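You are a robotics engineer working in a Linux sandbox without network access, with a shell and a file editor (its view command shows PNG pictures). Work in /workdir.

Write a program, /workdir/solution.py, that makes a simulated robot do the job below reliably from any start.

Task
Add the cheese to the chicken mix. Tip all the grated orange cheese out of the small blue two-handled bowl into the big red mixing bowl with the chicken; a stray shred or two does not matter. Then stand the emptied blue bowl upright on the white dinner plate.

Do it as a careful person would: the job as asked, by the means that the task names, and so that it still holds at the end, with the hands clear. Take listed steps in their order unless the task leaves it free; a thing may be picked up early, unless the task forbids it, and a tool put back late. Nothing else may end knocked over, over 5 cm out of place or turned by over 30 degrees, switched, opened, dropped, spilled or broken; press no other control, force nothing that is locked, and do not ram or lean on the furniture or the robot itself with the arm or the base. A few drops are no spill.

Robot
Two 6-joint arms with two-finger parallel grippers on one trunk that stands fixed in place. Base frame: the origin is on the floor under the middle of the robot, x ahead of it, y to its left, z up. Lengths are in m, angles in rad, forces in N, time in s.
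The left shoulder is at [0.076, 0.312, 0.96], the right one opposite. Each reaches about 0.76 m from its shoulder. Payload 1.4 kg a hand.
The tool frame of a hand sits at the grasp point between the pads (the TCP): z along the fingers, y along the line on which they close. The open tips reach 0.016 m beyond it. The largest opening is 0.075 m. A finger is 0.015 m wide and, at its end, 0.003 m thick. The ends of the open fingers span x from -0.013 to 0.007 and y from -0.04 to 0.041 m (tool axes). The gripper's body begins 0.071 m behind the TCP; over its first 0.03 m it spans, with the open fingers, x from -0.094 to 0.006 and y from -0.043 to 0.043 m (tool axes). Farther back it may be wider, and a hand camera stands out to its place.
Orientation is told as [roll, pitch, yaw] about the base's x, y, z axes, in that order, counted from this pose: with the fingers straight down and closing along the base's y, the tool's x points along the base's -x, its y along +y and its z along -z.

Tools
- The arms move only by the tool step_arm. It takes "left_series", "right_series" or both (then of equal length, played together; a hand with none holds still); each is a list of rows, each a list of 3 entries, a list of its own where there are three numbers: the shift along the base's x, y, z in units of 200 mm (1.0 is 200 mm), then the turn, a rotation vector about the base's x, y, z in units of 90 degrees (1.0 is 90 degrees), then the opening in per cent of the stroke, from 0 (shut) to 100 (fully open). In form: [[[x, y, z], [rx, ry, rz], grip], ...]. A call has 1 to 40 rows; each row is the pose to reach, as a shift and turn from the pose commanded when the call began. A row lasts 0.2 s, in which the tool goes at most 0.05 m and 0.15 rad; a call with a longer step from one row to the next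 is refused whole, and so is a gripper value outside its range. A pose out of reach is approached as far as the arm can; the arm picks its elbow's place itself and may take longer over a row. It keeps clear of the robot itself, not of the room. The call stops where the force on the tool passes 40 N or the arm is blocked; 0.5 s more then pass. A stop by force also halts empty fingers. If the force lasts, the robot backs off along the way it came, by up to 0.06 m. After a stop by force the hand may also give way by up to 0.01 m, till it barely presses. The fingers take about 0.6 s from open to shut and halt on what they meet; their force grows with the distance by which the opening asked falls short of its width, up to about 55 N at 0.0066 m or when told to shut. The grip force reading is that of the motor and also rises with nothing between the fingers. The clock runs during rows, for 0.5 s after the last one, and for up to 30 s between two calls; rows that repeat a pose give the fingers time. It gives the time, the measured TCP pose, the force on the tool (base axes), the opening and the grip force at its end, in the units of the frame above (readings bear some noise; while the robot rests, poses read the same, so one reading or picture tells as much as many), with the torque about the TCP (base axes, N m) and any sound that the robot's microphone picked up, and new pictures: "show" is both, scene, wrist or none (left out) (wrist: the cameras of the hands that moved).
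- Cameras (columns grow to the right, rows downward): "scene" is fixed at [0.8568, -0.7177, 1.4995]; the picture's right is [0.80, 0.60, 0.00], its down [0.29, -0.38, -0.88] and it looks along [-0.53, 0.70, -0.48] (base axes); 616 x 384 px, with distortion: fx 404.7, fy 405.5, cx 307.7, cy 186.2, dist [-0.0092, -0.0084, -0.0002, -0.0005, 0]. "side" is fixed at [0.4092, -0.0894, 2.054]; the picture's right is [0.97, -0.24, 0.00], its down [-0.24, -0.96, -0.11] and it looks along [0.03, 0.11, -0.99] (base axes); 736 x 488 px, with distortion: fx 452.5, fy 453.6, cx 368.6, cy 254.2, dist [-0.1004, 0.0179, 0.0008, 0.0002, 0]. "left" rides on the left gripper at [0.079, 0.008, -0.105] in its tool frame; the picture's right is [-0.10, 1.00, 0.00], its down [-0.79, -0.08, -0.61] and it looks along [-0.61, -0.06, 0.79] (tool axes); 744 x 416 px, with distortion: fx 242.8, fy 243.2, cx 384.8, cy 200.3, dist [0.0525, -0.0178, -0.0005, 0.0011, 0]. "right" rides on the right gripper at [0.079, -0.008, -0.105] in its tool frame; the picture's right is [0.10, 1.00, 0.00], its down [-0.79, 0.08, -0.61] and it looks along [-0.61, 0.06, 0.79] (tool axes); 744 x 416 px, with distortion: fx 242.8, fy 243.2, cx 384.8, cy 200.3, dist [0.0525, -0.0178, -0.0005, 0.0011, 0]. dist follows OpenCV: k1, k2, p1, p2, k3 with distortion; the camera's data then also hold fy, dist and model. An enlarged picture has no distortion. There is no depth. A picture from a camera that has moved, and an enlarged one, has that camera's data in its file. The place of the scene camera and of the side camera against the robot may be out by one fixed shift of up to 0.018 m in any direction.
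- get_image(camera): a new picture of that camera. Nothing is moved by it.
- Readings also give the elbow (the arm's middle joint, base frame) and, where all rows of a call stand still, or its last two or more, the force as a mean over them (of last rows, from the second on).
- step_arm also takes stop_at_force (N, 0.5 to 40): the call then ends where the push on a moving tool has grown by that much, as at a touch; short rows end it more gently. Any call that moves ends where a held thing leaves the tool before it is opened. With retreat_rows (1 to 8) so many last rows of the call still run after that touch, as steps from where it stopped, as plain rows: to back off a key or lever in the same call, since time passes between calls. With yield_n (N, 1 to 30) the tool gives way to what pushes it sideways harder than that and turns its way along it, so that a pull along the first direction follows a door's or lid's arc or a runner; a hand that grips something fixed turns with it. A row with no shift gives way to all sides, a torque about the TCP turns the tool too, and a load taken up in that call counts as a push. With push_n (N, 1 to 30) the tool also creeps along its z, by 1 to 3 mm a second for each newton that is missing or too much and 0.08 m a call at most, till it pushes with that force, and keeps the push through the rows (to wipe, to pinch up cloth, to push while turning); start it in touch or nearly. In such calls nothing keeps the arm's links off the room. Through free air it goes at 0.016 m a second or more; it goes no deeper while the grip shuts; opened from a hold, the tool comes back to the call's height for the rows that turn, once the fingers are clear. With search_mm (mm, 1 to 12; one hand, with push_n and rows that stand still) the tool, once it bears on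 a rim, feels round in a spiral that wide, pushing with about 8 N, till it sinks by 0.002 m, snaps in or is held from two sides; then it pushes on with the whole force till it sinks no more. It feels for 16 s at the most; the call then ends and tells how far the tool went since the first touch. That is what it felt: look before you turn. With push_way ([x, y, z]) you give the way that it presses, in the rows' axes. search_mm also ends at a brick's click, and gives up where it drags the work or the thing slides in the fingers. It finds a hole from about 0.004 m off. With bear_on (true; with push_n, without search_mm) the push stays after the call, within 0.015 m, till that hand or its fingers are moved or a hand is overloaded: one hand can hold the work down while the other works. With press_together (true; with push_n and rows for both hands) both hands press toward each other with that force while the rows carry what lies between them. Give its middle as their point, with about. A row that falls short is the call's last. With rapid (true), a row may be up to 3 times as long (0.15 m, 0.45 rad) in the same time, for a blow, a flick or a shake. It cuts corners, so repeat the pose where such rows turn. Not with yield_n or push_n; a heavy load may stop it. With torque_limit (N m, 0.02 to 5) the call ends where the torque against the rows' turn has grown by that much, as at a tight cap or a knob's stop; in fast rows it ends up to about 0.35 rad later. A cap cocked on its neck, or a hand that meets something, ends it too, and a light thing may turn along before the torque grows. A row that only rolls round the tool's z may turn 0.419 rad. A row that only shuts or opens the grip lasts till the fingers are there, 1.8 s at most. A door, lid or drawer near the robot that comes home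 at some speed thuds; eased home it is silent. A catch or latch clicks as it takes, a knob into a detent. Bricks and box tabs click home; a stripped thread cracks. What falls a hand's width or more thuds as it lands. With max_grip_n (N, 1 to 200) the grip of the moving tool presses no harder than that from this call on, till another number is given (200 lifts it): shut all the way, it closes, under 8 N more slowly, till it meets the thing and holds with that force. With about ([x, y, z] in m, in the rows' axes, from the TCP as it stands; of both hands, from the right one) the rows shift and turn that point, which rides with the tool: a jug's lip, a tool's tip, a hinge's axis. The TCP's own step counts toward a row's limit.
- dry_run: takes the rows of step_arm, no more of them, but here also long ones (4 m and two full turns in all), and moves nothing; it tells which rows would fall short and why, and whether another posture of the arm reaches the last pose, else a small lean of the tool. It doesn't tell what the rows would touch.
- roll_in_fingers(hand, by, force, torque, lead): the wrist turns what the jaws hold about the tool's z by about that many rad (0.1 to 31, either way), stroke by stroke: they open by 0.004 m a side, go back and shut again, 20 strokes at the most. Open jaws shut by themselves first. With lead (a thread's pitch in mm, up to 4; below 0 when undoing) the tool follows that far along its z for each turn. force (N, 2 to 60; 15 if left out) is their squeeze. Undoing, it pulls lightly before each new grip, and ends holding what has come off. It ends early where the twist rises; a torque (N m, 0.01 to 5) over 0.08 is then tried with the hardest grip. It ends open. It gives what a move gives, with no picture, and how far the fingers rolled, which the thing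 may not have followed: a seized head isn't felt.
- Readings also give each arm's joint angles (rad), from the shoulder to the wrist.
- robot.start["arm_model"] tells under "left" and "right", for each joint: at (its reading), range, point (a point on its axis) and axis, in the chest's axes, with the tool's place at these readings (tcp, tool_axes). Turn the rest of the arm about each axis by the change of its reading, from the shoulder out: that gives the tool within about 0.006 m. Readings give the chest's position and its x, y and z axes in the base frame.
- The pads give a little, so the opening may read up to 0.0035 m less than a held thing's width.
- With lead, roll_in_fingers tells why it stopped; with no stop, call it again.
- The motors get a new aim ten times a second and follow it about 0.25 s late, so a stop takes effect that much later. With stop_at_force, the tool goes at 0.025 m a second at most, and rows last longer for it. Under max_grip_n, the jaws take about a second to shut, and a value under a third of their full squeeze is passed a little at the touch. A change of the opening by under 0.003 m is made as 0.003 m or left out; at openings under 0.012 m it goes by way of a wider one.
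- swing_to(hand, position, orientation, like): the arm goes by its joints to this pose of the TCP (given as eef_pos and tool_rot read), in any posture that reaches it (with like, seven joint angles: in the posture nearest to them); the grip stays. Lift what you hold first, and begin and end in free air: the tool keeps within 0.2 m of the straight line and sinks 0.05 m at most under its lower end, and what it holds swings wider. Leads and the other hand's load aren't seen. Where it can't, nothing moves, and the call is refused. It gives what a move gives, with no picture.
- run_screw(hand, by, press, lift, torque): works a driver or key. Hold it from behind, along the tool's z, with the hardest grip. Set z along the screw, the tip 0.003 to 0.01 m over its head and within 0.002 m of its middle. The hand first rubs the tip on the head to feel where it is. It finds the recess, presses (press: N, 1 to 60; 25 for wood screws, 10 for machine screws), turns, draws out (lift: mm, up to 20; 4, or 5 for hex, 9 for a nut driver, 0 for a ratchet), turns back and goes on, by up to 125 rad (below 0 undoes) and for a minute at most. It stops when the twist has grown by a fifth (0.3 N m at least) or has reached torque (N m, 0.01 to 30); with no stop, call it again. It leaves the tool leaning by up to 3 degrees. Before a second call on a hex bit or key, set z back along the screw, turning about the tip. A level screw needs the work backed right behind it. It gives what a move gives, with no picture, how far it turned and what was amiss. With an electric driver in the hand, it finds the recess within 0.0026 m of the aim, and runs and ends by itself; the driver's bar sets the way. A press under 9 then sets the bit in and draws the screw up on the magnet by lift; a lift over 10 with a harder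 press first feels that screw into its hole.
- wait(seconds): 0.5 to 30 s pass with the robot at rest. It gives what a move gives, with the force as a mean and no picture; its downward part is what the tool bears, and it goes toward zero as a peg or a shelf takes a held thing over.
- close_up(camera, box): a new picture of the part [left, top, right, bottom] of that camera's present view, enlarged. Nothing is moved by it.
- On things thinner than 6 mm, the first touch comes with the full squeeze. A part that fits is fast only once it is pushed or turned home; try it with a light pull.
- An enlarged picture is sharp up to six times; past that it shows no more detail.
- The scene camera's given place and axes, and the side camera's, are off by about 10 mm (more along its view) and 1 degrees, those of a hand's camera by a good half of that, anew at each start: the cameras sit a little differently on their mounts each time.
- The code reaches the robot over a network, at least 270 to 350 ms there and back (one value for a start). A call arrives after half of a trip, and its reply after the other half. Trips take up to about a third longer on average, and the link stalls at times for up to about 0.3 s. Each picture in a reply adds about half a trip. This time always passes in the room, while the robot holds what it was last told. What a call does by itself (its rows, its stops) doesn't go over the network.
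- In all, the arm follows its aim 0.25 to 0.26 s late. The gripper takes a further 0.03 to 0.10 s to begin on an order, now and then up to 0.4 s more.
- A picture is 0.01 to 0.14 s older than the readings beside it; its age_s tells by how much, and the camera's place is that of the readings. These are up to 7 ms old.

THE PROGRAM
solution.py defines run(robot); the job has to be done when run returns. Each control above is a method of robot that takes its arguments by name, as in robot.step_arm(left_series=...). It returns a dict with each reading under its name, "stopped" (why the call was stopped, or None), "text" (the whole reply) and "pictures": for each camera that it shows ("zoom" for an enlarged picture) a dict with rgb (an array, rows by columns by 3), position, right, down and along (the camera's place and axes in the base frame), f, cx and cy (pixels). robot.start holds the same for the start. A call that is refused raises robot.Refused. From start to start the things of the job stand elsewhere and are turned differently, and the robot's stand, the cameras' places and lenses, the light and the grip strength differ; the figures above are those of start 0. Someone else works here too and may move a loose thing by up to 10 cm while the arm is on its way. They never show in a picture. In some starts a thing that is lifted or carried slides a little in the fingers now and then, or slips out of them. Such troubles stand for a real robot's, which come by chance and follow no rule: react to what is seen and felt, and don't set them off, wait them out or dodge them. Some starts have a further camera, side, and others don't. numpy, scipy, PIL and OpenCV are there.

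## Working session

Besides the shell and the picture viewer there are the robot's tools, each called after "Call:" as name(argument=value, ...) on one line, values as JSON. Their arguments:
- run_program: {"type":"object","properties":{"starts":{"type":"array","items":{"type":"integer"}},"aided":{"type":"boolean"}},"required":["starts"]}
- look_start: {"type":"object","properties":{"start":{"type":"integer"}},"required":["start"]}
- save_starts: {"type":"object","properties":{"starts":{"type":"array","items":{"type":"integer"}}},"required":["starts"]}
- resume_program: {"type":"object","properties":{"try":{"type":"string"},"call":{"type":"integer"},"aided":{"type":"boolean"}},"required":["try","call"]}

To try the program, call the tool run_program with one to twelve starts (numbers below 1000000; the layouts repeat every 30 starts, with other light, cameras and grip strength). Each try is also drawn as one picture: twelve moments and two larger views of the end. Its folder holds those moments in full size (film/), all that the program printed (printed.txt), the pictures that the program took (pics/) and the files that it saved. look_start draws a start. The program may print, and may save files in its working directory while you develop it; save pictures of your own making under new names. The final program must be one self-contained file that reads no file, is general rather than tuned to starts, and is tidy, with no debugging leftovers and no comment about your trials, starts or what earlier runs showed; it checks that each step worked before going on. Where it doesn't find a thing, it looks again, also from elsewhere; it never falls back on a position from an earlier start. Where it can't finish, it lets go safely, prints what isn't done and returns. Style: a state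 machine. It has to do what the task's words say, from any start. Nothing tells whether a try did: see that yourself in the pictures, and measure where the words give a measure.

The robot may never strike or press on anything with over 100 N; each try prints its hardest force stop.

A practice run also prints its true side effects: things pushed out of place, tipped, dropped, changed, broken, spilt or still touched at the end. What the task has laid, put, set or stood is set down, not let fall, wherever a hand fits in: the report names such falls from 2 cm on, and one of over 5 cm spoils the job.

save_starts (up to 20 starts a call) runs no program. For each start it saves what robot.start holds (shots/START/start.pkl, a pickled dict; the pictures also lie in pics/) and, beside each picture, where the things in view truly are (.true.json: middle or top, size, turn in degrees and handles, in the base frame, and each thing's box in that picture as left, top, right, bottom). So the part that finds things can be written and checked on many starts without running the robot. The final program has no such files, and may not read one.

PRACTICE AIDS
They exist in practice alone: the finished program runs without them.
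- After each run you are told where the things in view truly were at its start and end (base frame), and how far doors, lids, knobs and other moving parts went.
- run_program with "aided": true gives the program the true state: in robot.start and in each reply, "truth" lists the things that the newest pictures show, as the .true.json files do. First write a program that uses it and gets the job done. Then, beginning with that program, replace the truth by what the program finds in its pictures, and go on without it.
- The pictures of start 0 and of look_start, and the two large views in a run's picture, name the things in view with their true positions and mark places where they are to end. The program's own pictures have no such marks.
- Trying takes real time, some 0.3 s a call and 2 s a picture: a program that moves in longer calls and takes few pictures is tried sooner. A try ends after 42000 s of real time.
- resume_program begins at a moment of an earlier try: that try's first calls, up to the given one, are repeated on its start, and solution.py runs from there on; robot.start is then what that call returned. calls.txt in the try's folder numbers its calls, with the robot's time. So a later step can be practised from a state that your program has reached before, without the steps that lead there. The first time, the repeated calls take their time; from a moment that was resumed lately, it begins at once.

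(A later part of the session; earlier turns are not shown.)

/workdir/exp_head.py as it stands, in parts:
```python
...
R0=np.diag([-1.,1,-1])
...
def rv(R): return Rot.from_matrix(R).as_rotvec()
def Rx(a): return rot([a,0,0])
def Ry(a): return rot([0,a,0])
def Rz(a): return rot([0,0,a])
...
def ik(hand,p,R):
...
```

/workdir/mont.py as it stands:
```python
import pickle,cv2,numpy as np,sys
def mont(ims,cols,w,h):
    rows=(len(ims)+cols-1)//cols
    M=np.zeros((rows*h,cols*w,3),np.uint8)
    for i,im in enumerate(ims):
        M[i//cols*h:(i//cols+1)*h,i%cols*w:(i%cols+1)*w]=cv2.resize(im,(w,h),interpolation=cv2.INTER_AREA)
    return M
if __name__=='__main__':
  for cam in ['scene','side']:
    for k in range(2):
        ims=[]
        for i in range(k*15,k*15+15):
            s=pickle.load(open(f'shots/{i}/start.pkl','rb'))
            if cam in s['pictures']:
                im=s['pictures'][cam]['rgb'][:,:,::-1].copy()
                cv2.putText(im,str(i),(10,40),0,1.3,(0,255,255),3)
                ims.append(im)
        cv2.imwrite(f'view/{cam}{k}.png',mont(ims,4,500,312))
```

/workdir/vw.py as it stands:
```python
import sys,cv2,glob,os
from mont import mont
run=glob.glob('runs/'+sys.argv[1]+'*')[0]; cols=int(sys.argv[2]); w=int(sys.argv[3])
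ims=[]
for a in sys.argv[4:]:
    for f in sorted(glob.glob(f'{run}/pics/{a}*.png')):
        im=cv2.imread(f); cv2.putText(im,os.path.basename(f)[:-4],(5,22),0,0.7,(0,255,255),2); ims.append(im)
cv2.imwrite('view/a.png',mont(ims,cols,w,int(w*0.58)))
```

```bash
cd /workdir; head -22 runs/010_start0/printed.txt; head -22 runs/010_start4/printed.txt;  ls runs/010_start0/pics/*.png | xargs -n1 basename | tr '\n' ' '; python3 vw.py 010_start0 4 500 '0??_left' '0??_zoom' '00[3-9]_right' '01[0-2]_right' 
```

```text
survey right t 3.7 err mm [-0.5 -0.2 -1.2] deg [-0.   0.1  0.2] F [-2.1, -0.4, -4.0] T [-0.01, -0.06, 0.05] open 0.0752 0.1 q [-0.175, -0.284, 0.0, 1.342, 1.431, 1.463, -0.141] None []
survey left t 7.2 err mm [-0.2  1.1 -2.2] deg [ 0.   0.  -0.2] F [-1.3, 1.2, -4.1] T [0.05, -0.09, -0.03] open 0.0752 0.0 q [-0.182, -0.288, 0.0, 1.351, 1.422, 1.457, -0.147] None []
look right t 9.5 err mm [-1.7  0.2  5.8] deg [-0.  -0.2 -0.1] F [-0.1, -1.6, 1.7] T [-0.02, 0.05, 0.03] open 0.0752 0.0 q [-0.096, -0.187, 0.0, 1.672, 0.956, 1.634, 0.075] None []
pre right t 11.5 err mm [-1.   1.7  0.7] deg [ 0.1 -0.2 -0.4] F [-0.4, 0.3, 2.3] T [0.01, 0.07, -0.07] open 0.038 0.0 q [-0.112, 0.031, 0.0, 1.737, 0.674, 1.627, 0.07] None []
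    pre bowl [0.476, -0.298, 0.946] -141.0 0 in tool [0.0442 0.0549 0.0632]
in right t 13.4 err mm [ 3.1 -0.9 -0.9] deg [ 0.1 -0.  -0.2] F [-0.7, 1.7, 0.8] T [0.01, 0.0, -0.06] open 0.038 0.0 q [-0.12, 0.093, 0.0, 1.824, 0.527, 1.618, 0.059] None []
    in bowl [0.476, -0.298, 0.946] -141.0 0 in tool [0.0302 0.0567 0.0246]
narrow right t 15.4 err mm [-0.1  0.1 -0.1] deg [-0.2  0.   0.3] F [0.1, 1.5, 1.4] T [0.0, 0.1, -0.06] open 0.0128 0.2 q [-0.12, 0.093, 0.0, 1.824, 0.527, 1.616, 0.052] None []
deep right t 17.4 err mm [ 0.4 -0.2 -0.2] deg [0.  0.1 0.2] F [0.8, -0.9, 2.1] T [0.01, 0.07, -0.02] open 0.0128 0.0 q [-0.12, 0.096, 0.0, 1.901, 0.45, 1.614, 0.052] None []
    deep bowl [0.476, -0.298, 0.946] -141.0 0 in tool [0.0146 0.0566 0.011 ]
shut right t 19.6 err mm [1.6 2.9 0.3] deg [ 1.1 -0.7  0.2] F [1.4, 0.0, 3.7] T [0.51, 0.11, 0.18] open 0.0064 55.0 q [-0.122, 0.093, 0.0, 1.908, 0.438, 1.595, 0.063] None []
    shut bowl [0.478, -0.298, 0.947] -142.0 1 in tool [0.0141 0.0535 0.012 ]
lift right t 22.4 err mm [-21.6  -5.  -30.7] deg [-1.4  7.2 -0.5] F [-4.0, 1.0, -7.6] T [-0.29, -0.03, 0.05] open 0.0064 55.6 q [-0.12, 0.099, 0.0, 1.735, 0.731, 1.653, 0.038] None []
    lift bowl [0.452, -0.309, 0.967] -142.0 9 in tool [0.0165 0.0512 0.0153]
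over right t 29.0 err mm [ 11.2  -6.  -20. ] deg [-2.5  3.2  2.6] F [-7.6, -5.8, -12.5] T [-0.24, -0.09, 0.04] open 0.0056 55.2 q [0.464, 0.716, 0.0, 0.497, 1.079, 1.974, -0.021] None []
    over bowl [0.571, -0.07, 1.081] -120.0 24 in tool [0.0158 0.0544 0.0179]
pour45 right t 32.3 err mm [ 10.9   3.5 -32.6] deg [-1.4  4.1  2.9] F [6.3, 3.7, -2.6] T [-0.24, 0.17, -0.04] open 0.0056 55.0 q [0.555, 0.733, 0.0, 0.747, 0.421, 2.032, -0.408] None []
    45 bowl [0.639, -0.007, 1.084] -111.0 47 in tool [0.0159 0.0565 0.016 ]
pour60 right t 35.3 err mm [ 11.6  11.1 -13.4] deg [0.7 2.1 2.6] F [7.4, 4.9, -2.4] T [-0.23, 0.14, -0.05] open 0.0056 55.6 q [0.576, 0.557, 0.0, 1.211, -0.175, 1.913, -0.632] None []
    60 bowl [0.639, 0.018, 1.108] -102.0 62 in tool [0.0136 0.0582 0.0152]
pour75 right t 38.8 err mm [  8.    7.9 -69. ] deg [-4.1 12.8  3.4] F [1.6, 1.6, -5.1] T [-0.16, -0.19, -0.05] open 0.0056 55.4 q [0.567, 0.492, 0.0, 1.524, -0.398, 1.707, -0.853] stopped in row 8 (right hand): the arm was blocked; the commanded pose is now the measured one []
    75 bowl [0.616, 0.021, 1.05] -91.0 67 in tool [0.0112 0.0576 0.0154]
survey right t 3.7 err mm [ 0.2 -0.4 -1. ] deg [ 0.  -0.1  0.3] F [-1.7, -0.7, -3.6] T [-0.02, -0.04, 0.07] open 0.0749 0.0 q [-0.176, -0.284, 0.0, 1.344, 1.426, 1.459, -0.143] None []
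survey left t 7.9 err mm [ 0.5  0.6 -0.9] deg [-0.3 -0.2 -0. ] F [-2.2, 0.4, -6.6] T [-0.01, -0.1, -0.06] open 0.0749 0.0 q [-0.182, -0.284, 0.0, 1.344, 1.426, 1.456, -0.14] None []
look right t 10.6 err mm [-3.4  0.2 -1. ] deg [0.3 0.7 0. ] F [-1.9, -1.1, -2.0] T [0.02, 0.09, 0.06] open 0.0749 0.0 q [0.017, 0.033, 0.0, 1.47, 1.073, 1.981, 0.557] None []
pre right t 12.7 err mm [2.9 0.7 5.9] deg [-0.3 -1.  -0.5] F [2.5, 1.2, 2.6] T [-0.02, 0.08, -0.01] open 0.0381 0.0 q [-0.094, 0.204, 0.0, 1.513, 0.794, 1.932, 0.461] None []
    pre bowl [0.523, -0.341, 0.946] -168.0 0 in tool [0.0511 0.0536 0.0646]
in right t 14.9 err mm [ 0.2 -0.1  1.4] deg [-0.  -0.5  0. ] F [-0.4, 0.7, 2.0] T [0.04, 0.07, -0.05] open 0.0381 0.1 q [-0.115, 0.229, 0.0, 1.644, 0.641, 1.913, 0.438] None []
    in bowl [0.523, -0.341, 0.946] -168.0 0 in tool [0.0296 0.0563 0.0282]
narrow right t 16.9 err mm [-0.4  0.7 -3.3] deg [0.  0.6 0. ] F [-2.2, -0.5, -0.3] T [0.03, -0.07, -0.02] open 0.0129 0.1 q [-0.113, 0.236, 0.0, 1.644, 0.642, 1.913, 0.44] None []
deep right t 18.8 err mm [1.2 0.3 2.9] deg [-0.1 -0.2 -0. ] F [4.3, 1.0, 2.2] T [-0.01, 0.12, 0.03] open 0.0129 0.0 q [-0.113, 0.244, 0.0, 1.702, 0.572, 1.913, 0.44] None []
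    deep bowl [0.523, -0.341, 0.946] -168.0 0 in tool [0.0172 0.0555 0.0129]
shut right t 20.9 err mm [ 0.3  0.2 -0.7] deg [0.  0.1 0.3] F [-1.9, 0.9, 2.5] T [0.0, 0.2, 0.01] open 0.0073 49.8 q [-0.113, 0.244, 0.0, 1.702, 0.571, 1.909, 0.433] None []
    shut bowl [0.528, -0.344, 0.947] -174.0 1 in tool [0.0115 0.0559 0.0154]
lift right t 23.8 err mm [-18.4   1.3 -28.5] deg [0.3 6.3 0.5] F [-1.9, 1.2, -6.6] T [-0.21, 0.09, 0.01] open 0.0073 50.3 q [-0.115, 0.255, 0.0, 1.541, 0.833, 1.913, 0.426] None []
    lift bowl [0.506, -0.343, 0.97] -174.0 6 in tool [0.0116 0.0561 0.0163]
over right t 30.2 err mm [  9.2  -8.9 -19.6] deg [-0.4  3.8  1.9] F [-0.8, -2.6, -7.0] T [-0.32, -0.03, 0.01] open 0.0073 50.2 q [0.377, 0.684, 0.0, 0.541, 1.073, 1.958, 0.009] None []
    over bowl [0.583, -0.114, 1.079] -130.0 18 in tool [0.0191 0.054  0.0203]
pour45 right t 33.6 err mm [ 10.3   2.  -27.1] deg [-0.7  3.8  2.7] F [6.8, 3.3, -1.9] T [-0.23, -0.04, -0.08] open 0.0073 50.0 q [0.476, 0.838, 0.0, 0.539, 0.515, 2.032, -0.405] None []
    45 bowl [0.672, -0.049, 1.079] -116.0 42 in tool [0.025  0.0603 0.021 ]
pour60 right t 36.7 err mm [ 6.7  6.6 -6.4] deg [0.5 1.9 2.5] F [-13.2, -6.7, -11.4] T [-0.19, -0.04, -0.06] open 0.0073 50.1 q [0.497, 0.956, 0.0, 0.496, 0.141, 1.915, -0.639] None []
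    60 bowl [0.718, -0.003, 1.101] -106.0 59 in tool [0.0264 0.0641 0.0177]
pour75 right t 39.8 err mm [ 13.6  10.4 -29.2] deg [0.9 3.6 3.6] F [18.0, 10.1, -3.6] T [-0.25, 0.12, -0.11] open 0.0073 50.4 q [0.49, 0.918, 0.0, 0.822, -0.304, 1.709, -0.864] None []
    75 bowl [0.731, 0.023, 1.072] -94.0 71 in tool [0.0267 0.0724 0.0139]
000_left.png 000_right.png 000_scene.png 000_side.png 001_right.png 001_scene.png 002_left.png 002_scene.png 003_right.png 004_right.png 005_right.png 008_right.png 009_right.png 011_zoom.png 012_right.png 013_right.png 015_right.png 016_left.png 017_right.png 019_left.png 020_right.png 021_left.png 022_right.png 024_left.png 025_right.png 026_left.png 027_right.png 029_left.png 030_right.png 031_left.png 032_zoom.png 033_right.png 034_zoom.png 
```

View /workdir/view/a.png

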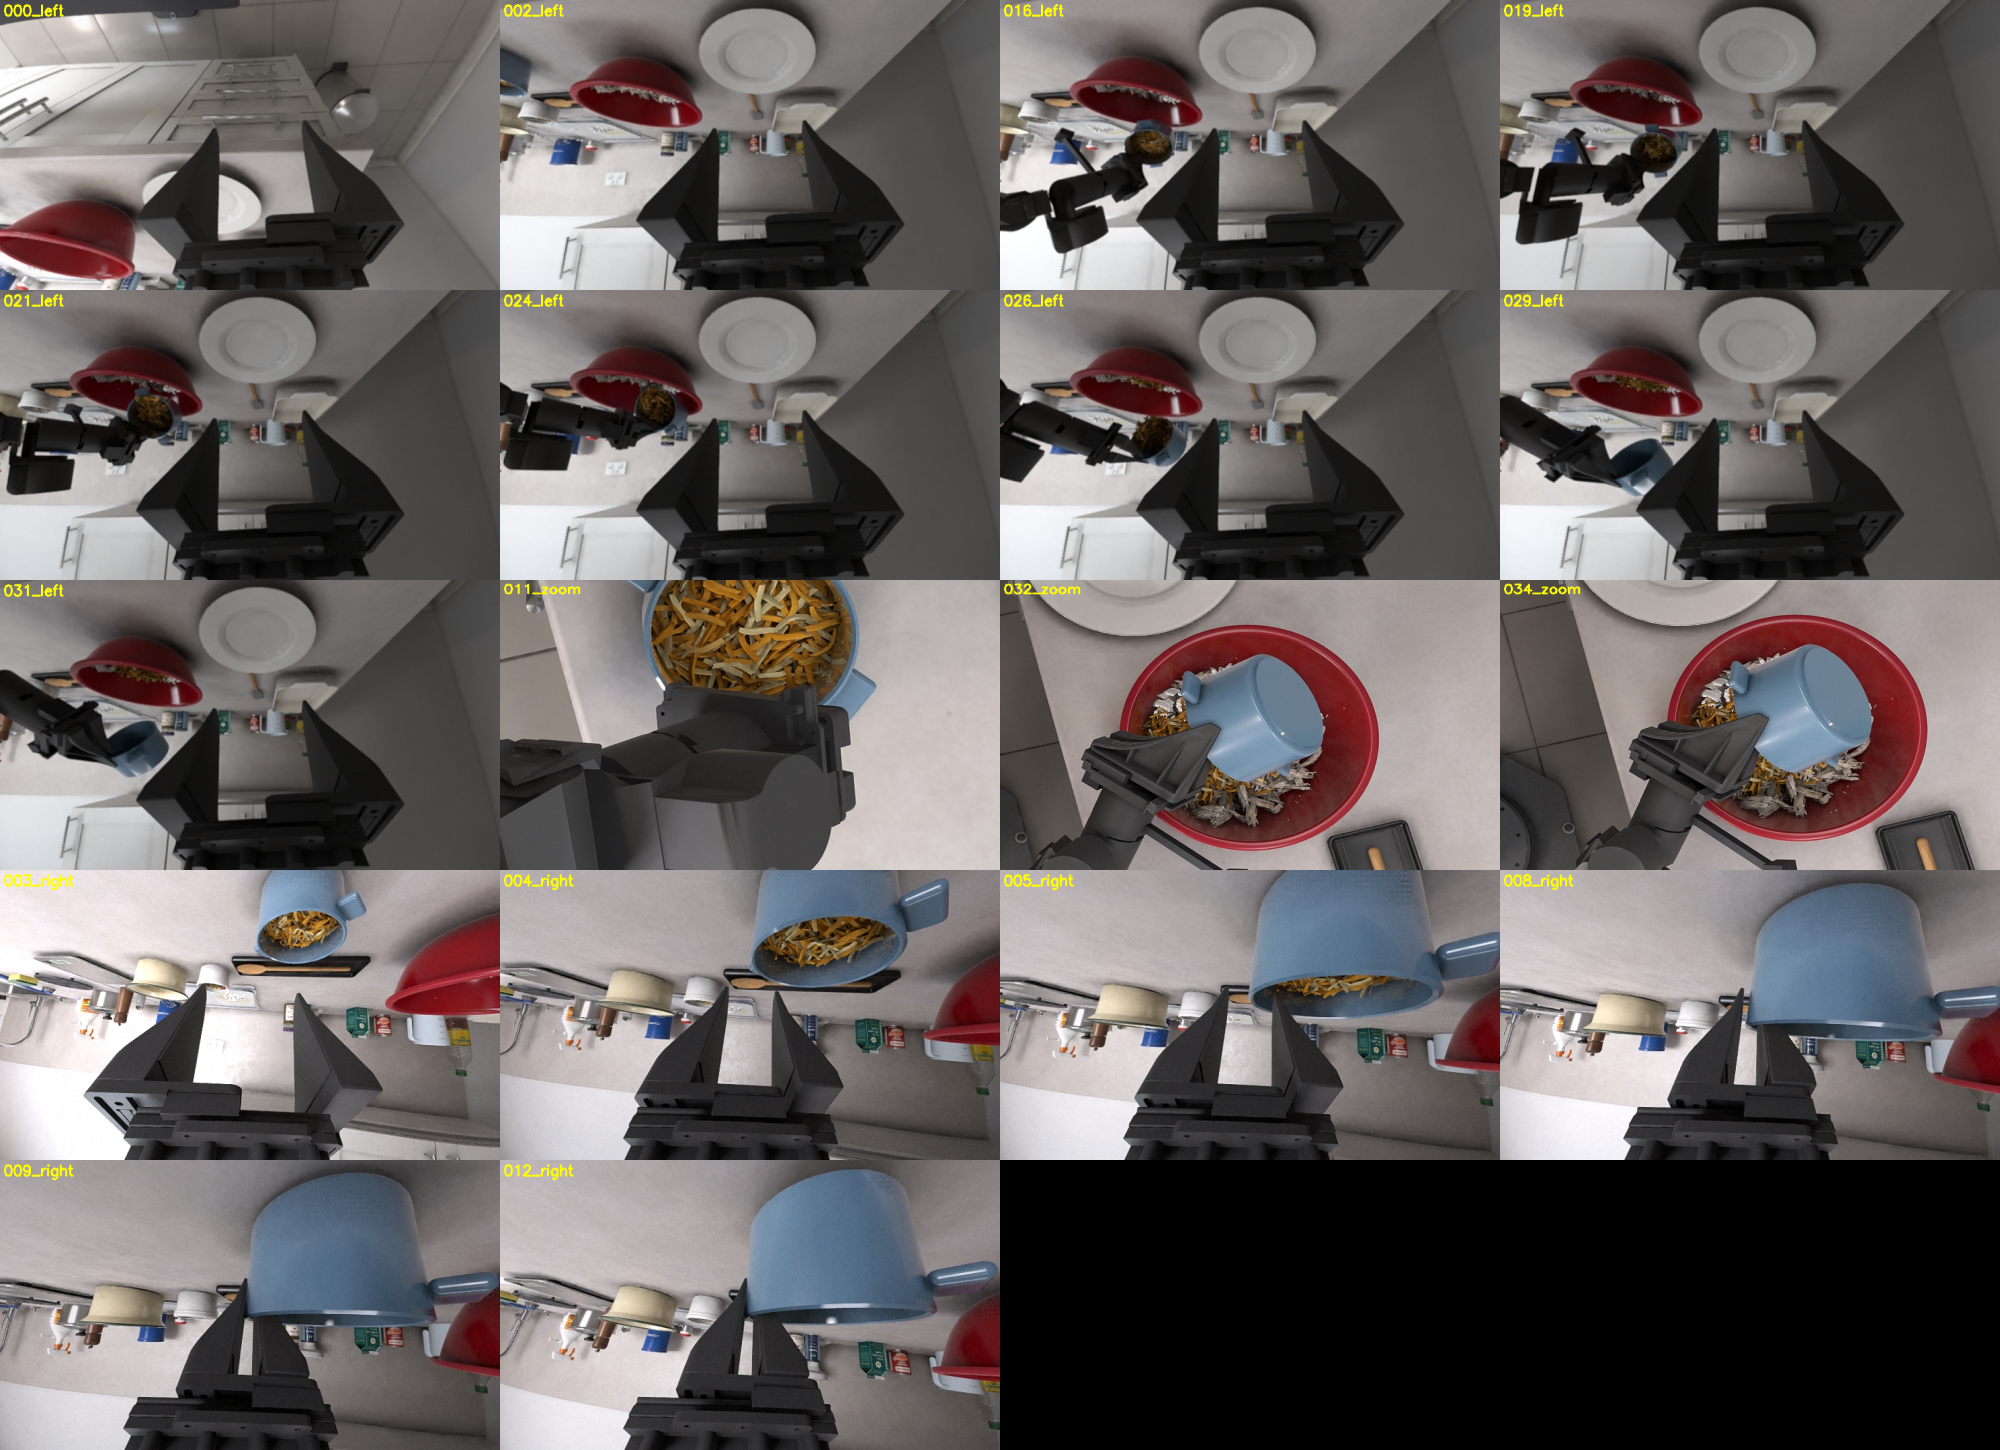

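```bash
cd /workdir; cat >> exp_head.py <<'E'
def fkq(hand,q):
    s=1 if hand=='right' else -1
    a=s*q[0]; pitch=q[1]+q[2]+q[3]; yaw=-s*(q[4]-np.pi/2); roll=s*q[5]
    def dirn(t): return np.array([np.sin(t),0,np.cos(t)])
    P1=np.array([0.06,-0.3*s,0.96]); A=Rz(a)
    P2=P1+A@[0.02,0,0]; P3=P2+0.264*A@dirn(q[1]); P4=P3+0.2523*A@dirn(q[1]+q[2]-0.24); W=P4+0.074*A@dirn(pitch)
    R=A@Ry(pitch)@Rx(-yaw)@Rz(roll)
    p=W+0.1662*R[:,2]+0.0441*R[:,0]
    axes=np.array([[0,0,s],A[:,1],A[:,1],A[:,1],s*(A@Ry(pitch))[:,0],s*R[:,2]])
    return p,R,np.array([P1,P2,P3,P4,W,W]),axes
def q6(r,h): return np.delete(np.array(r[h+'_joint angles']),2)
E
cat > chk.py <<'E'
from exp_head import *
import glob
for f in ['runs/010_start0/log.pkl','runs/010_start4/log.pkl']:
    L=pickle.load(open(f,'rb'))
    for tag,r in L[::3]:
      for h in ['right','left'][:1+(tag=='survey' or tag=='start' or tag=='back')]:
        p=np.array(r[h+'_eef_pos']); R=Rot.from_euler('xyz',r[h+'_tool_rot']).as_matrix()@R0
        p2,R2,_,_=fkq(h,q6(r,h))
        print(tag,h,ik(h,p,R)-q6(r,h),np.round((p2-p)*1000,1),np.round(np.degrees(rv(R2@R.T)),2),r['chest position'])
E
python3 chk.py; head -12 runs/010_start0/calls.txt
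```

```text
start right [-0.001   0.0002 -0.      0.0004 -0.0002 -0.001 ] [0.1 0.2 0. ] [-0.01 -0.04 -0.  ] [-0.0, -0.0, 0.96]
start left [ 0.0003 -0.0002 -0.0007  0.0003  0.0005  0.0002] [-0.  -0.  -0.2] [-0.04  0.01  0.  ] [-0.0, -0.0, 0.96]
look right [ 0.0004  0.0003  0.0012 -0.0006  0.0003  0.0003] [-0.  -0.1  0.5] [-0.   -0.06 -0.  ] [-0.0, -0.0, 0.96]
narrow right [ 0.0001 -0.0001 -0.0011  0.0021  0.0005  0.0002] [ 0.2  0.  -0.2] [ 0.01 -0.05  0.02] [-0.0, -0.0, 0.96]
 right [ 0.0006 -0.0008 -0.0008 -0.001   0.     -0.0016] [-0.4 -0.1 -0.7] [ 0.08  0.13 -0.1 ] [-0.0001, -0.0, 0.96]
pour45 right [-0.0008  0.0017 -0.0039  0.0026 -0.0022 -0.0001] [-0.3  0.1 -0.1] [-0.02 -0.04 -0.07] [0.0001, -0.0, 0.96]
 right [ 0.0002 -0.0005  0.0014  0.0003  0.0002 -0.0006] [0.2 0.  0.4] [ 0.07 -0.05 -0.  ] [0.0001, -0.0, 0.96]
pour90 right [ 0.0011  0.0009  0.0012 -0.0016  0.0009 -0.0001] [ 0.3 -0.5  0.7] [ 0.02 -0.02 -0.01] [0.0002, -0.0, 0.96]
 right [ 0.0008  0.0016  0.0006 -0.0011  0.0006 -0.001 ] [ 0.  -0.4  0.9] [ 0.07 -0.02  0.01] [0.0001, -0.0, 0.96]
pour135 right [-0.0003 -0.0003  0.0002  0.001  -0.0012 -0.0004] [-0.  -0.1  0.1] [ 0.07 -0.01 -0.03] [0.0001, -0.0, 0.96]
back right [ 0.0003  0.0003  0.0003  0.0005 -0.0003  0.    ] [ 0.  -0.3  0.4] [ 0.04 -0.05 -0.03] [0.0001, -0.0, 0.96]
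back left [ 0.0004  0.0003  0.0007 -0.0011 -0.      0.0013] [-0.3  0.1  0.1] [ 0.05  0.01 -0.04] [0.0001, -0.0, 0.96]
start right [-0.0007 -0.0008  0.0011 -0.0007 -0.0002 -0.0007] [0.1 0.2 0.1] [-0.01  0.02 -0.  ] [0.0001, 0.0001, 0.9601]
start left [ 0.0007  0.0022 -0.002   0.0003 -0.0002 -0.0003] [-0.4  0.2  0.1] [ 0.01 -0.03  0.06] [0.0001, 0.0001, 0.9601]
look right [ 0.0013  0.0011 -0.     -0.0006  0.0019  0.0015] [-0.3 -0.2  0.2] [0.05 0.01 0.05] [0.0001, 0.0001, 0.9601]
narrow right [ 0.0001 -0.0004  0.0011 -0.0006  0.0006 -0.0019] [0.2 0.1 0.1] [ 0.08 -0.05 -0.07] [0.0001, 0.0001, 0.9601]
 right [-0.0003  0.0012  0.0001 -0.001   0.0021  0.0009] [-0.1  0.5  0.4] [ 0.07 -0.01  0.13] [0.0001, 0.0001, 0.9601]
pour45 right [ 0.0012  0.0005  0.0009 -0.0005  0.0006  0.0001] [ 0.1 -0.7  0.6] [ 0.03 -0.04 -0.04] [0.0002, 0.0001, 0.9601]
 right [-0.     -0.0002 -0.0016  0.0018 -0.0023  0.0009] [ 0.2 -0.3 -0.4] [-0.06 -0.01 -0.13] [0.0003, 0.0001, 0.9601]
pour90 right [ 0.0008 -0.001  -0.0003  0.002  -0.0001  0.0002] [ 0.4 -0.5 -0.3] [ 0.01 -0.04 -0.06] [0.0003, 0.0001, 0.9601]
 right [ 0.0005 -0.0013  0.0002 -0.0003  0.0009  0.0009] [ 0.3 -0.1 -0.8] [-0.08  0.04  0.02] [0.0003, 0.0001, 0.9601]
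pour135 right [ 0.0008 -0.0007 -0.0003  0.0009  0.0008  0.0003] [ 0.2 -0.3 -0.4] [-0.04 -0.02 -0.02] [0.0002, 0.0001, 0.9601]
back right [ 0.0001  0.0008 -0.0022  0.0004 -0.0009 -0.0004] [-0.1 -0.2 -0.3] [-0.02  0.04 -0.06] [0.0002, 0.0001, 0.9601]
back left [-0.0001  0.0016 -0.0018  0.0005 -0.0001 -0.0005] [-0.3 -0.1 -0.1] [-0.01 -0.02  0.02] [0.0002, 0.0001, 0.9601]
1 3.7 s step_arm
2 7.2 s step_arm
3 9.5 s step_arm
4 11.5 s step_arm
5 13.4 s step_arm
6 15.4 s step_arm
7 17.4 s step_arm
8 19.6 s step_arm
9 20.1 s close_up
10 22.4 s step_arm
11 29.0 s step_arm
12 32.3 s step_arm
```

```bash
cd /workdir; ls; ls runs; cat exp_head.py; echo ------; diff <(cat exp_head.py) solution.py | head -200
```

```text
an1.py
an2.py
chk.py
exp_head.py
kin.py
lst.py
meas.py
mont.py
pics
runs
shots
solution.py
start0
view
vw.py
002_start1
004_start0
005_start0
006_start0
007_start0
007_start15
007_start4
007_start5
008_start0
009_start0
010_start0
010_start4
import numpy as np, pickle, time
from scipy.spatial.transform import Rotation as Rot
D=np.radians
np.set_printoptions(precision=4,suppress=True,linewidth=160)
R0=np.diag([-1.,1,-1])
def rot(v): return Rot.from_rotvec(v).as_matrix()
def rv(R): return Rot.from_matrix(R).as_rotvec()
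def Rx(a): return rot([a,0,0])
def Ry(a): return rot([0,a,0])
def Rz(a): return rot([0,0,a])
def toolR(heading,lean,roll=0): return Rz(heading)@Ry(-lean)@R0@Rz(roll)
def proj(c,P):
    d=np.array(P)-c['position']; z=d@c['along']
    return c['cx']+c['f']*d@c['right']/z, c['cy']+c['f']*d@c['down']/z
class Bot:
    def __init__(s,robot):
        s.robot=robot; s.r=robot.start; s.grip={'left':100,'right':100}; s.log=[('start',robot.start)]
    def pose(s,h): return np.array(s.r[h+'_eef_pos']), Rot.from_euler('xyz',s.r[h+'_tool_rot']).as_matrix()@R0
    def truth(s,r=None): return {t['name']:t for t in (r or s.r).get('truth',[])}
    def path(s,h,wps,g=None,v=0.03,w=0.1,hold=1,show='none',tag='',**kw):
        if g is not None: s.grip[h]=g
        p,R=s.pose(h); poses=[]; a,A=p,R
        for b,B in wps:
            b=np.array(b,float); dw=rv(B@A.T); n=int(max(np.linalg.norm(b-a)/v,np.linalg.norm(dw)/w))+1
            poses+=[(a+(b-a)*(i+1)/n,rot(dw*(i+1)/n)@A) for i in range(n)]; a,A=b,B
        poses+=poses[-1:]*hold
        while poses:
            ch,poses=poses[:40],poses[40:]
            rows=[[list((q-p)/0.2),list(rv(Q@R.T)/(np.pi/2)),s.grip[h]] for q,Q in ch]
            s.r=s.robot.step_arm(**{h+'_series':rows},show=show if not poses else 'none',**kw); p,R=ch[-1]
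            if s.r['stopped']: break
        p1,R1=s.pose(h); s.log.append((tag,s.r))
        print(tag,h,'t',s.r['time_s'],'err mm',np.round((p1-a)*1000,1),'deg',np.round(np.degrees(rv(R1@A.T)),1),'F',s.r[h+'_force'],'T',s.r[h+'_torque'],'open',s.r[h+'_opening'],s.r[h+'_gripper_force'],'q',s.r[h+'_joint angles'],s.r['stopped'],[(k,v) for k,v in s.r.items() if 'reach' in k or 'sound' in k or 'heard' in k])
        return s.r
    def go(s,h,p,R,**kw): return s.path(h,[(p,R)],**kw)
    def pic(s,cam,tag=''):
        r=s.robot.get_image(camera=cam); s.log.append((tag,dict(s.r,pictures=r['pictures'],truth=r.get('truth')))); return r
    def zoom(s,cam,P,half,tag=''):
        c=s.robot.start['pictures'][cam]; u,v=proj(c,P); k=c['f']*half/((np.array(P)-c['position'])@c['along']); H,W=c['rgb'].shape[:2]
        r=s.robot.close_up(camera=cam,box=[int(np.clip(x,0,m)) for x,m in zip([u-k,v-k*H/W,u+k,v+k*H/W],[W,H,W,H])])
        s.log.append((tag,dict(s.r,pictures=r['pictures'],truth=r.get('truth')))); return r
    def save(s): pickle.dump(s.log,open('log.pkl','wb'))
LO=np.array([-2.58,-1.536,0.035,-1.536,0.035,-2.059]); HI=np.array([3.02,2.059,3.054,1.536,3.107,2.059])
def ik(hand,p,R):
    s=1 if hand=='right' else -1
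    W=p-0.1662*R[:,2]-0.0441*R[:,0]-np.array([0.06,-0.3*s,0.96])
    a=np.arctan2(W[1],W[0]); Rl=Rz(-a)@R; z=Rl[:,2]
    yaw=np.arcsin(z[1]); pitch=np.arctan2(z[0],z[2])
    if pitch<-1.5: pitch+=2*np.pi
    r=np.hypot(W[0],W[1])-0.02-0.074*np.sin(pitch); h=W[2]-0.074*np.cos(pitch)
    c=(r*r+h*h-0.264**2-0.2523**2)/(2*0.264*0.2523)
    if abs(c)>1: return None
    e=np.arccos(c); q2=np.arctan2(r,h)-np.arctan2(0.2523*np.sin(e),0.264+0.2523*np.cos(e))
    q3=e+0.24; q4=pitch-q2-q3
    x0=np.array([np.cos(pitch),0,-np.sin(pitch)]); y0=np.cross(z,x0)
    roll=np.arctan2(Rl[:,0]@y0,Rl[:,0]@x0)
    return np.array([s*a,q2,q3,q4,np.pi/2-s*yaw,s*roll])
def wrap(a): return (a+np.pi)%(2*np.pi)-np.pi
def U(a): return np.array([np.cos(a),np.sin(a),0])
def fkq(hand,q):
    s=1 if hand=='right' else -1
    a=s*q[0]; pitch=q[1]+q[2]+q[3]; yaw=-s*(q[4]-np.pi/2); roll=s*q[5]
    def dirn(t): return np.array([np.sin(t),0,np.cos(t)])
    P1=np.array([0.06,-0.3*s,0.96]); A=Rz(a)
    P2=P1+A@[0.02,0,0]; P3=P2+0.264*A@dirn(q[1]); P4=P3+0.2523*A@dirn(q[1]+q[2]-0.24); W=P4+0.074*A@dirn(pitch)
    R=A@Ry(pitch)@Rx(-yaw)@Rz(roll)
    p=W+0.1662*R[:,2]+0.0441*R[:,0]
    axes=np.array([[0,0,s],A[:,1],A[:,1],A[:,1],s*(A@Ry(pitch))[:,0],s*R[:,2]])
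    return p,R,np.array([P1,P2,P3,P4,W,W]),axes
def q6(r,h): return np.delete(np.array(r[h+'_joint angles']),2)
------
60,70c60,105
< def fkq(hand,q):
<     s=1 if hand=='right' else -1
<     a=s*q[0]; pitch=q[1]+q[2]+q[3]; yaw=-s*(q[4]-np.pi/2); roll=s*q[5]
<     def dirn(t): return np.array([np.sin(t),0,np.cos(t)])
<     P1=np.array([0.06,-0.3*s,0.96]); A=Rz(a)
<     P2=P1+A@[0.02,0,0]; P3=P2+0.264*A@dirn(q[1]); P4=P3+0.2523*A@dirn(q[1]+q[2]-0.24); W=P4+0.074*A@dirn(pitch)
<     R=A@Ry(pitch)@Rx(-yaw)@Rz(roll)
<     p=W+0.1662*R[:,2]+0.0441*R[:,0]
<     axes=np.array([[0,0,s],A[:,1],A[:,1],A[:,1],s*(A@Ry(pitch))[:,0],s*R[:,2]])
<     return p,R,np.array([P1,P2,P3,P4,W,W]),axes
< def q6(r,h): return np.delete(np.array(r[h+'_joint angles']),2)
---
> def run(robot):
>     B=Bot(robot); T=B.truth(); h='right'
>     def show(tag):
>         t=B.truth().get('cheese bowl'); p,R=B.pose(h)
>         if t: print('   ',tag,'bowl',t['centre'],t['yaw'],t['tilt'],'in tool',R.T@(np.array(t['centre'])-p))
>     for hand,s in [('right',-1),('left',1)]:
>         p,R=B.pose(hand)
>         B.path(hand,[([0.24,p[1],max(p[2],1.0)-0.01],toolR(0,D(10))),([0.26,0.33*s,1.06],toolR(0,D(38))),([0.30,0.33*s,1.17],toolR(0,D(38)))],show='both',tag='survey')
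>     T=B.truth(); phi=D(40)
>     def plan():
>         t=B.truth()['cheese bowl']; c=np.array(t['centre']); c[2]=0.982
>         mid=wrap(2*(D(t['yaw'])+np.pi/2))/2
>         hd=mid-np.clip(mid,-D(40),D(40))
>         return c+0.0565*U(hd-np.pi/2)+0.004*U(hd),hd
>     G,hd=plan(); RG=toolR(hd,phi)
>     B.go(h,G+[0,0,0.10]-0.08*U(hd),RG,show='wrist',tag='look')
>     G,hd=plan(); RG=toolR(hd,phi)
>     B.go(h,G+[0,0,0.04]-0.01*U(hd),RG,g=50,show='wrist',tag='pre'); show('pre')
>     G,hd=plan(); RG=toolR(hd,phi)
>     B.go(h,G+[0,0,0.003],RG,v=0.01,show='wrist',tag='in'); show('in')
>     B.go(h,*B.pose(h),g=17,hold=3,tag='narrow')
>     B.go(h,G+[0,0,-0.018],RG,v=0.005,show='wrist',tag='deep'); show('deep')
>     B.go(h,*B.pose(h),g=0,hold=4,show='wrist',tag='shut'); show('shut')
>     B.zoom('side',G,0.13)
>     B.go(h,G+[0,0,0.04],RG,v=0.01,show='wrist',tag='lift'); show('lift')
>     red=np.array(B.truth().get('mixing bowl',T['mixing bowl'])['centre']); az=np.arctan2(red[1]+0.3,red[0]-0.06); dist=np.hypot(red[1]+0.3,red[0]-0.06)
>     TH=[0,35,50,65,80,100,120,140]
>     def pourpose(th):
>         lam=D(np.interp(th,TH,[45,45,45,45,35,20,10,5])); psi=D(np.interp(th,TH,[-30,-20,-10,0,15,35,50,60]))
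>         zl=np.interp(th,TH,[1.13,1.115,1.10,1.085,1.07,1.065,1.075,1.10])
>         u=U(np.pi/2+lam); M=Rz(az+psi)@rot(np.cross([0,0,1],u)*D(th))
>         d=dist
>         while True:
>             p=np.array([0.06,-0.3,zl])+d*U(az)+M@(np.array([0.004,-0.0565,-0.018])-0.057*u); R=M@toolR(0,phi)
>             q=ik(h,p,R)
>             if (q is not None and q[2]>0.55 and q[3]<1.47) or d<0.3: return p,R
>             d-=0.005
>     p,R=pourpose(20)
>     B.path(h,[(np.array([min(G[0],0.48),G[1],1.11]),toolR(0,D(55))),(p,R)],v=0.015,show='wrist',tag='over'); show('over')
>     for a,b in [(20,45),(45,60),(60,75),(75,90),(90,105),(105,120),(120,135)]:
>         B.path(h,[pourpose(t) for t in np.arange(a+5,b+1,5)],w=0.06,v=0.015,show='wrist',tag=f'pour{b}'); show(b)
>         B.pic('left')
>     B.zoom('side',red+[0,0,0.1],0.25)
>     B.path(h,[pourpose(t) for t in np.arange(130,19,-10)],w=0.1,show='wrist',tag='back'); show('back')
>     B.zoom('side',red+[-0.05,0,0.1],0.25)
>     B.save()
```

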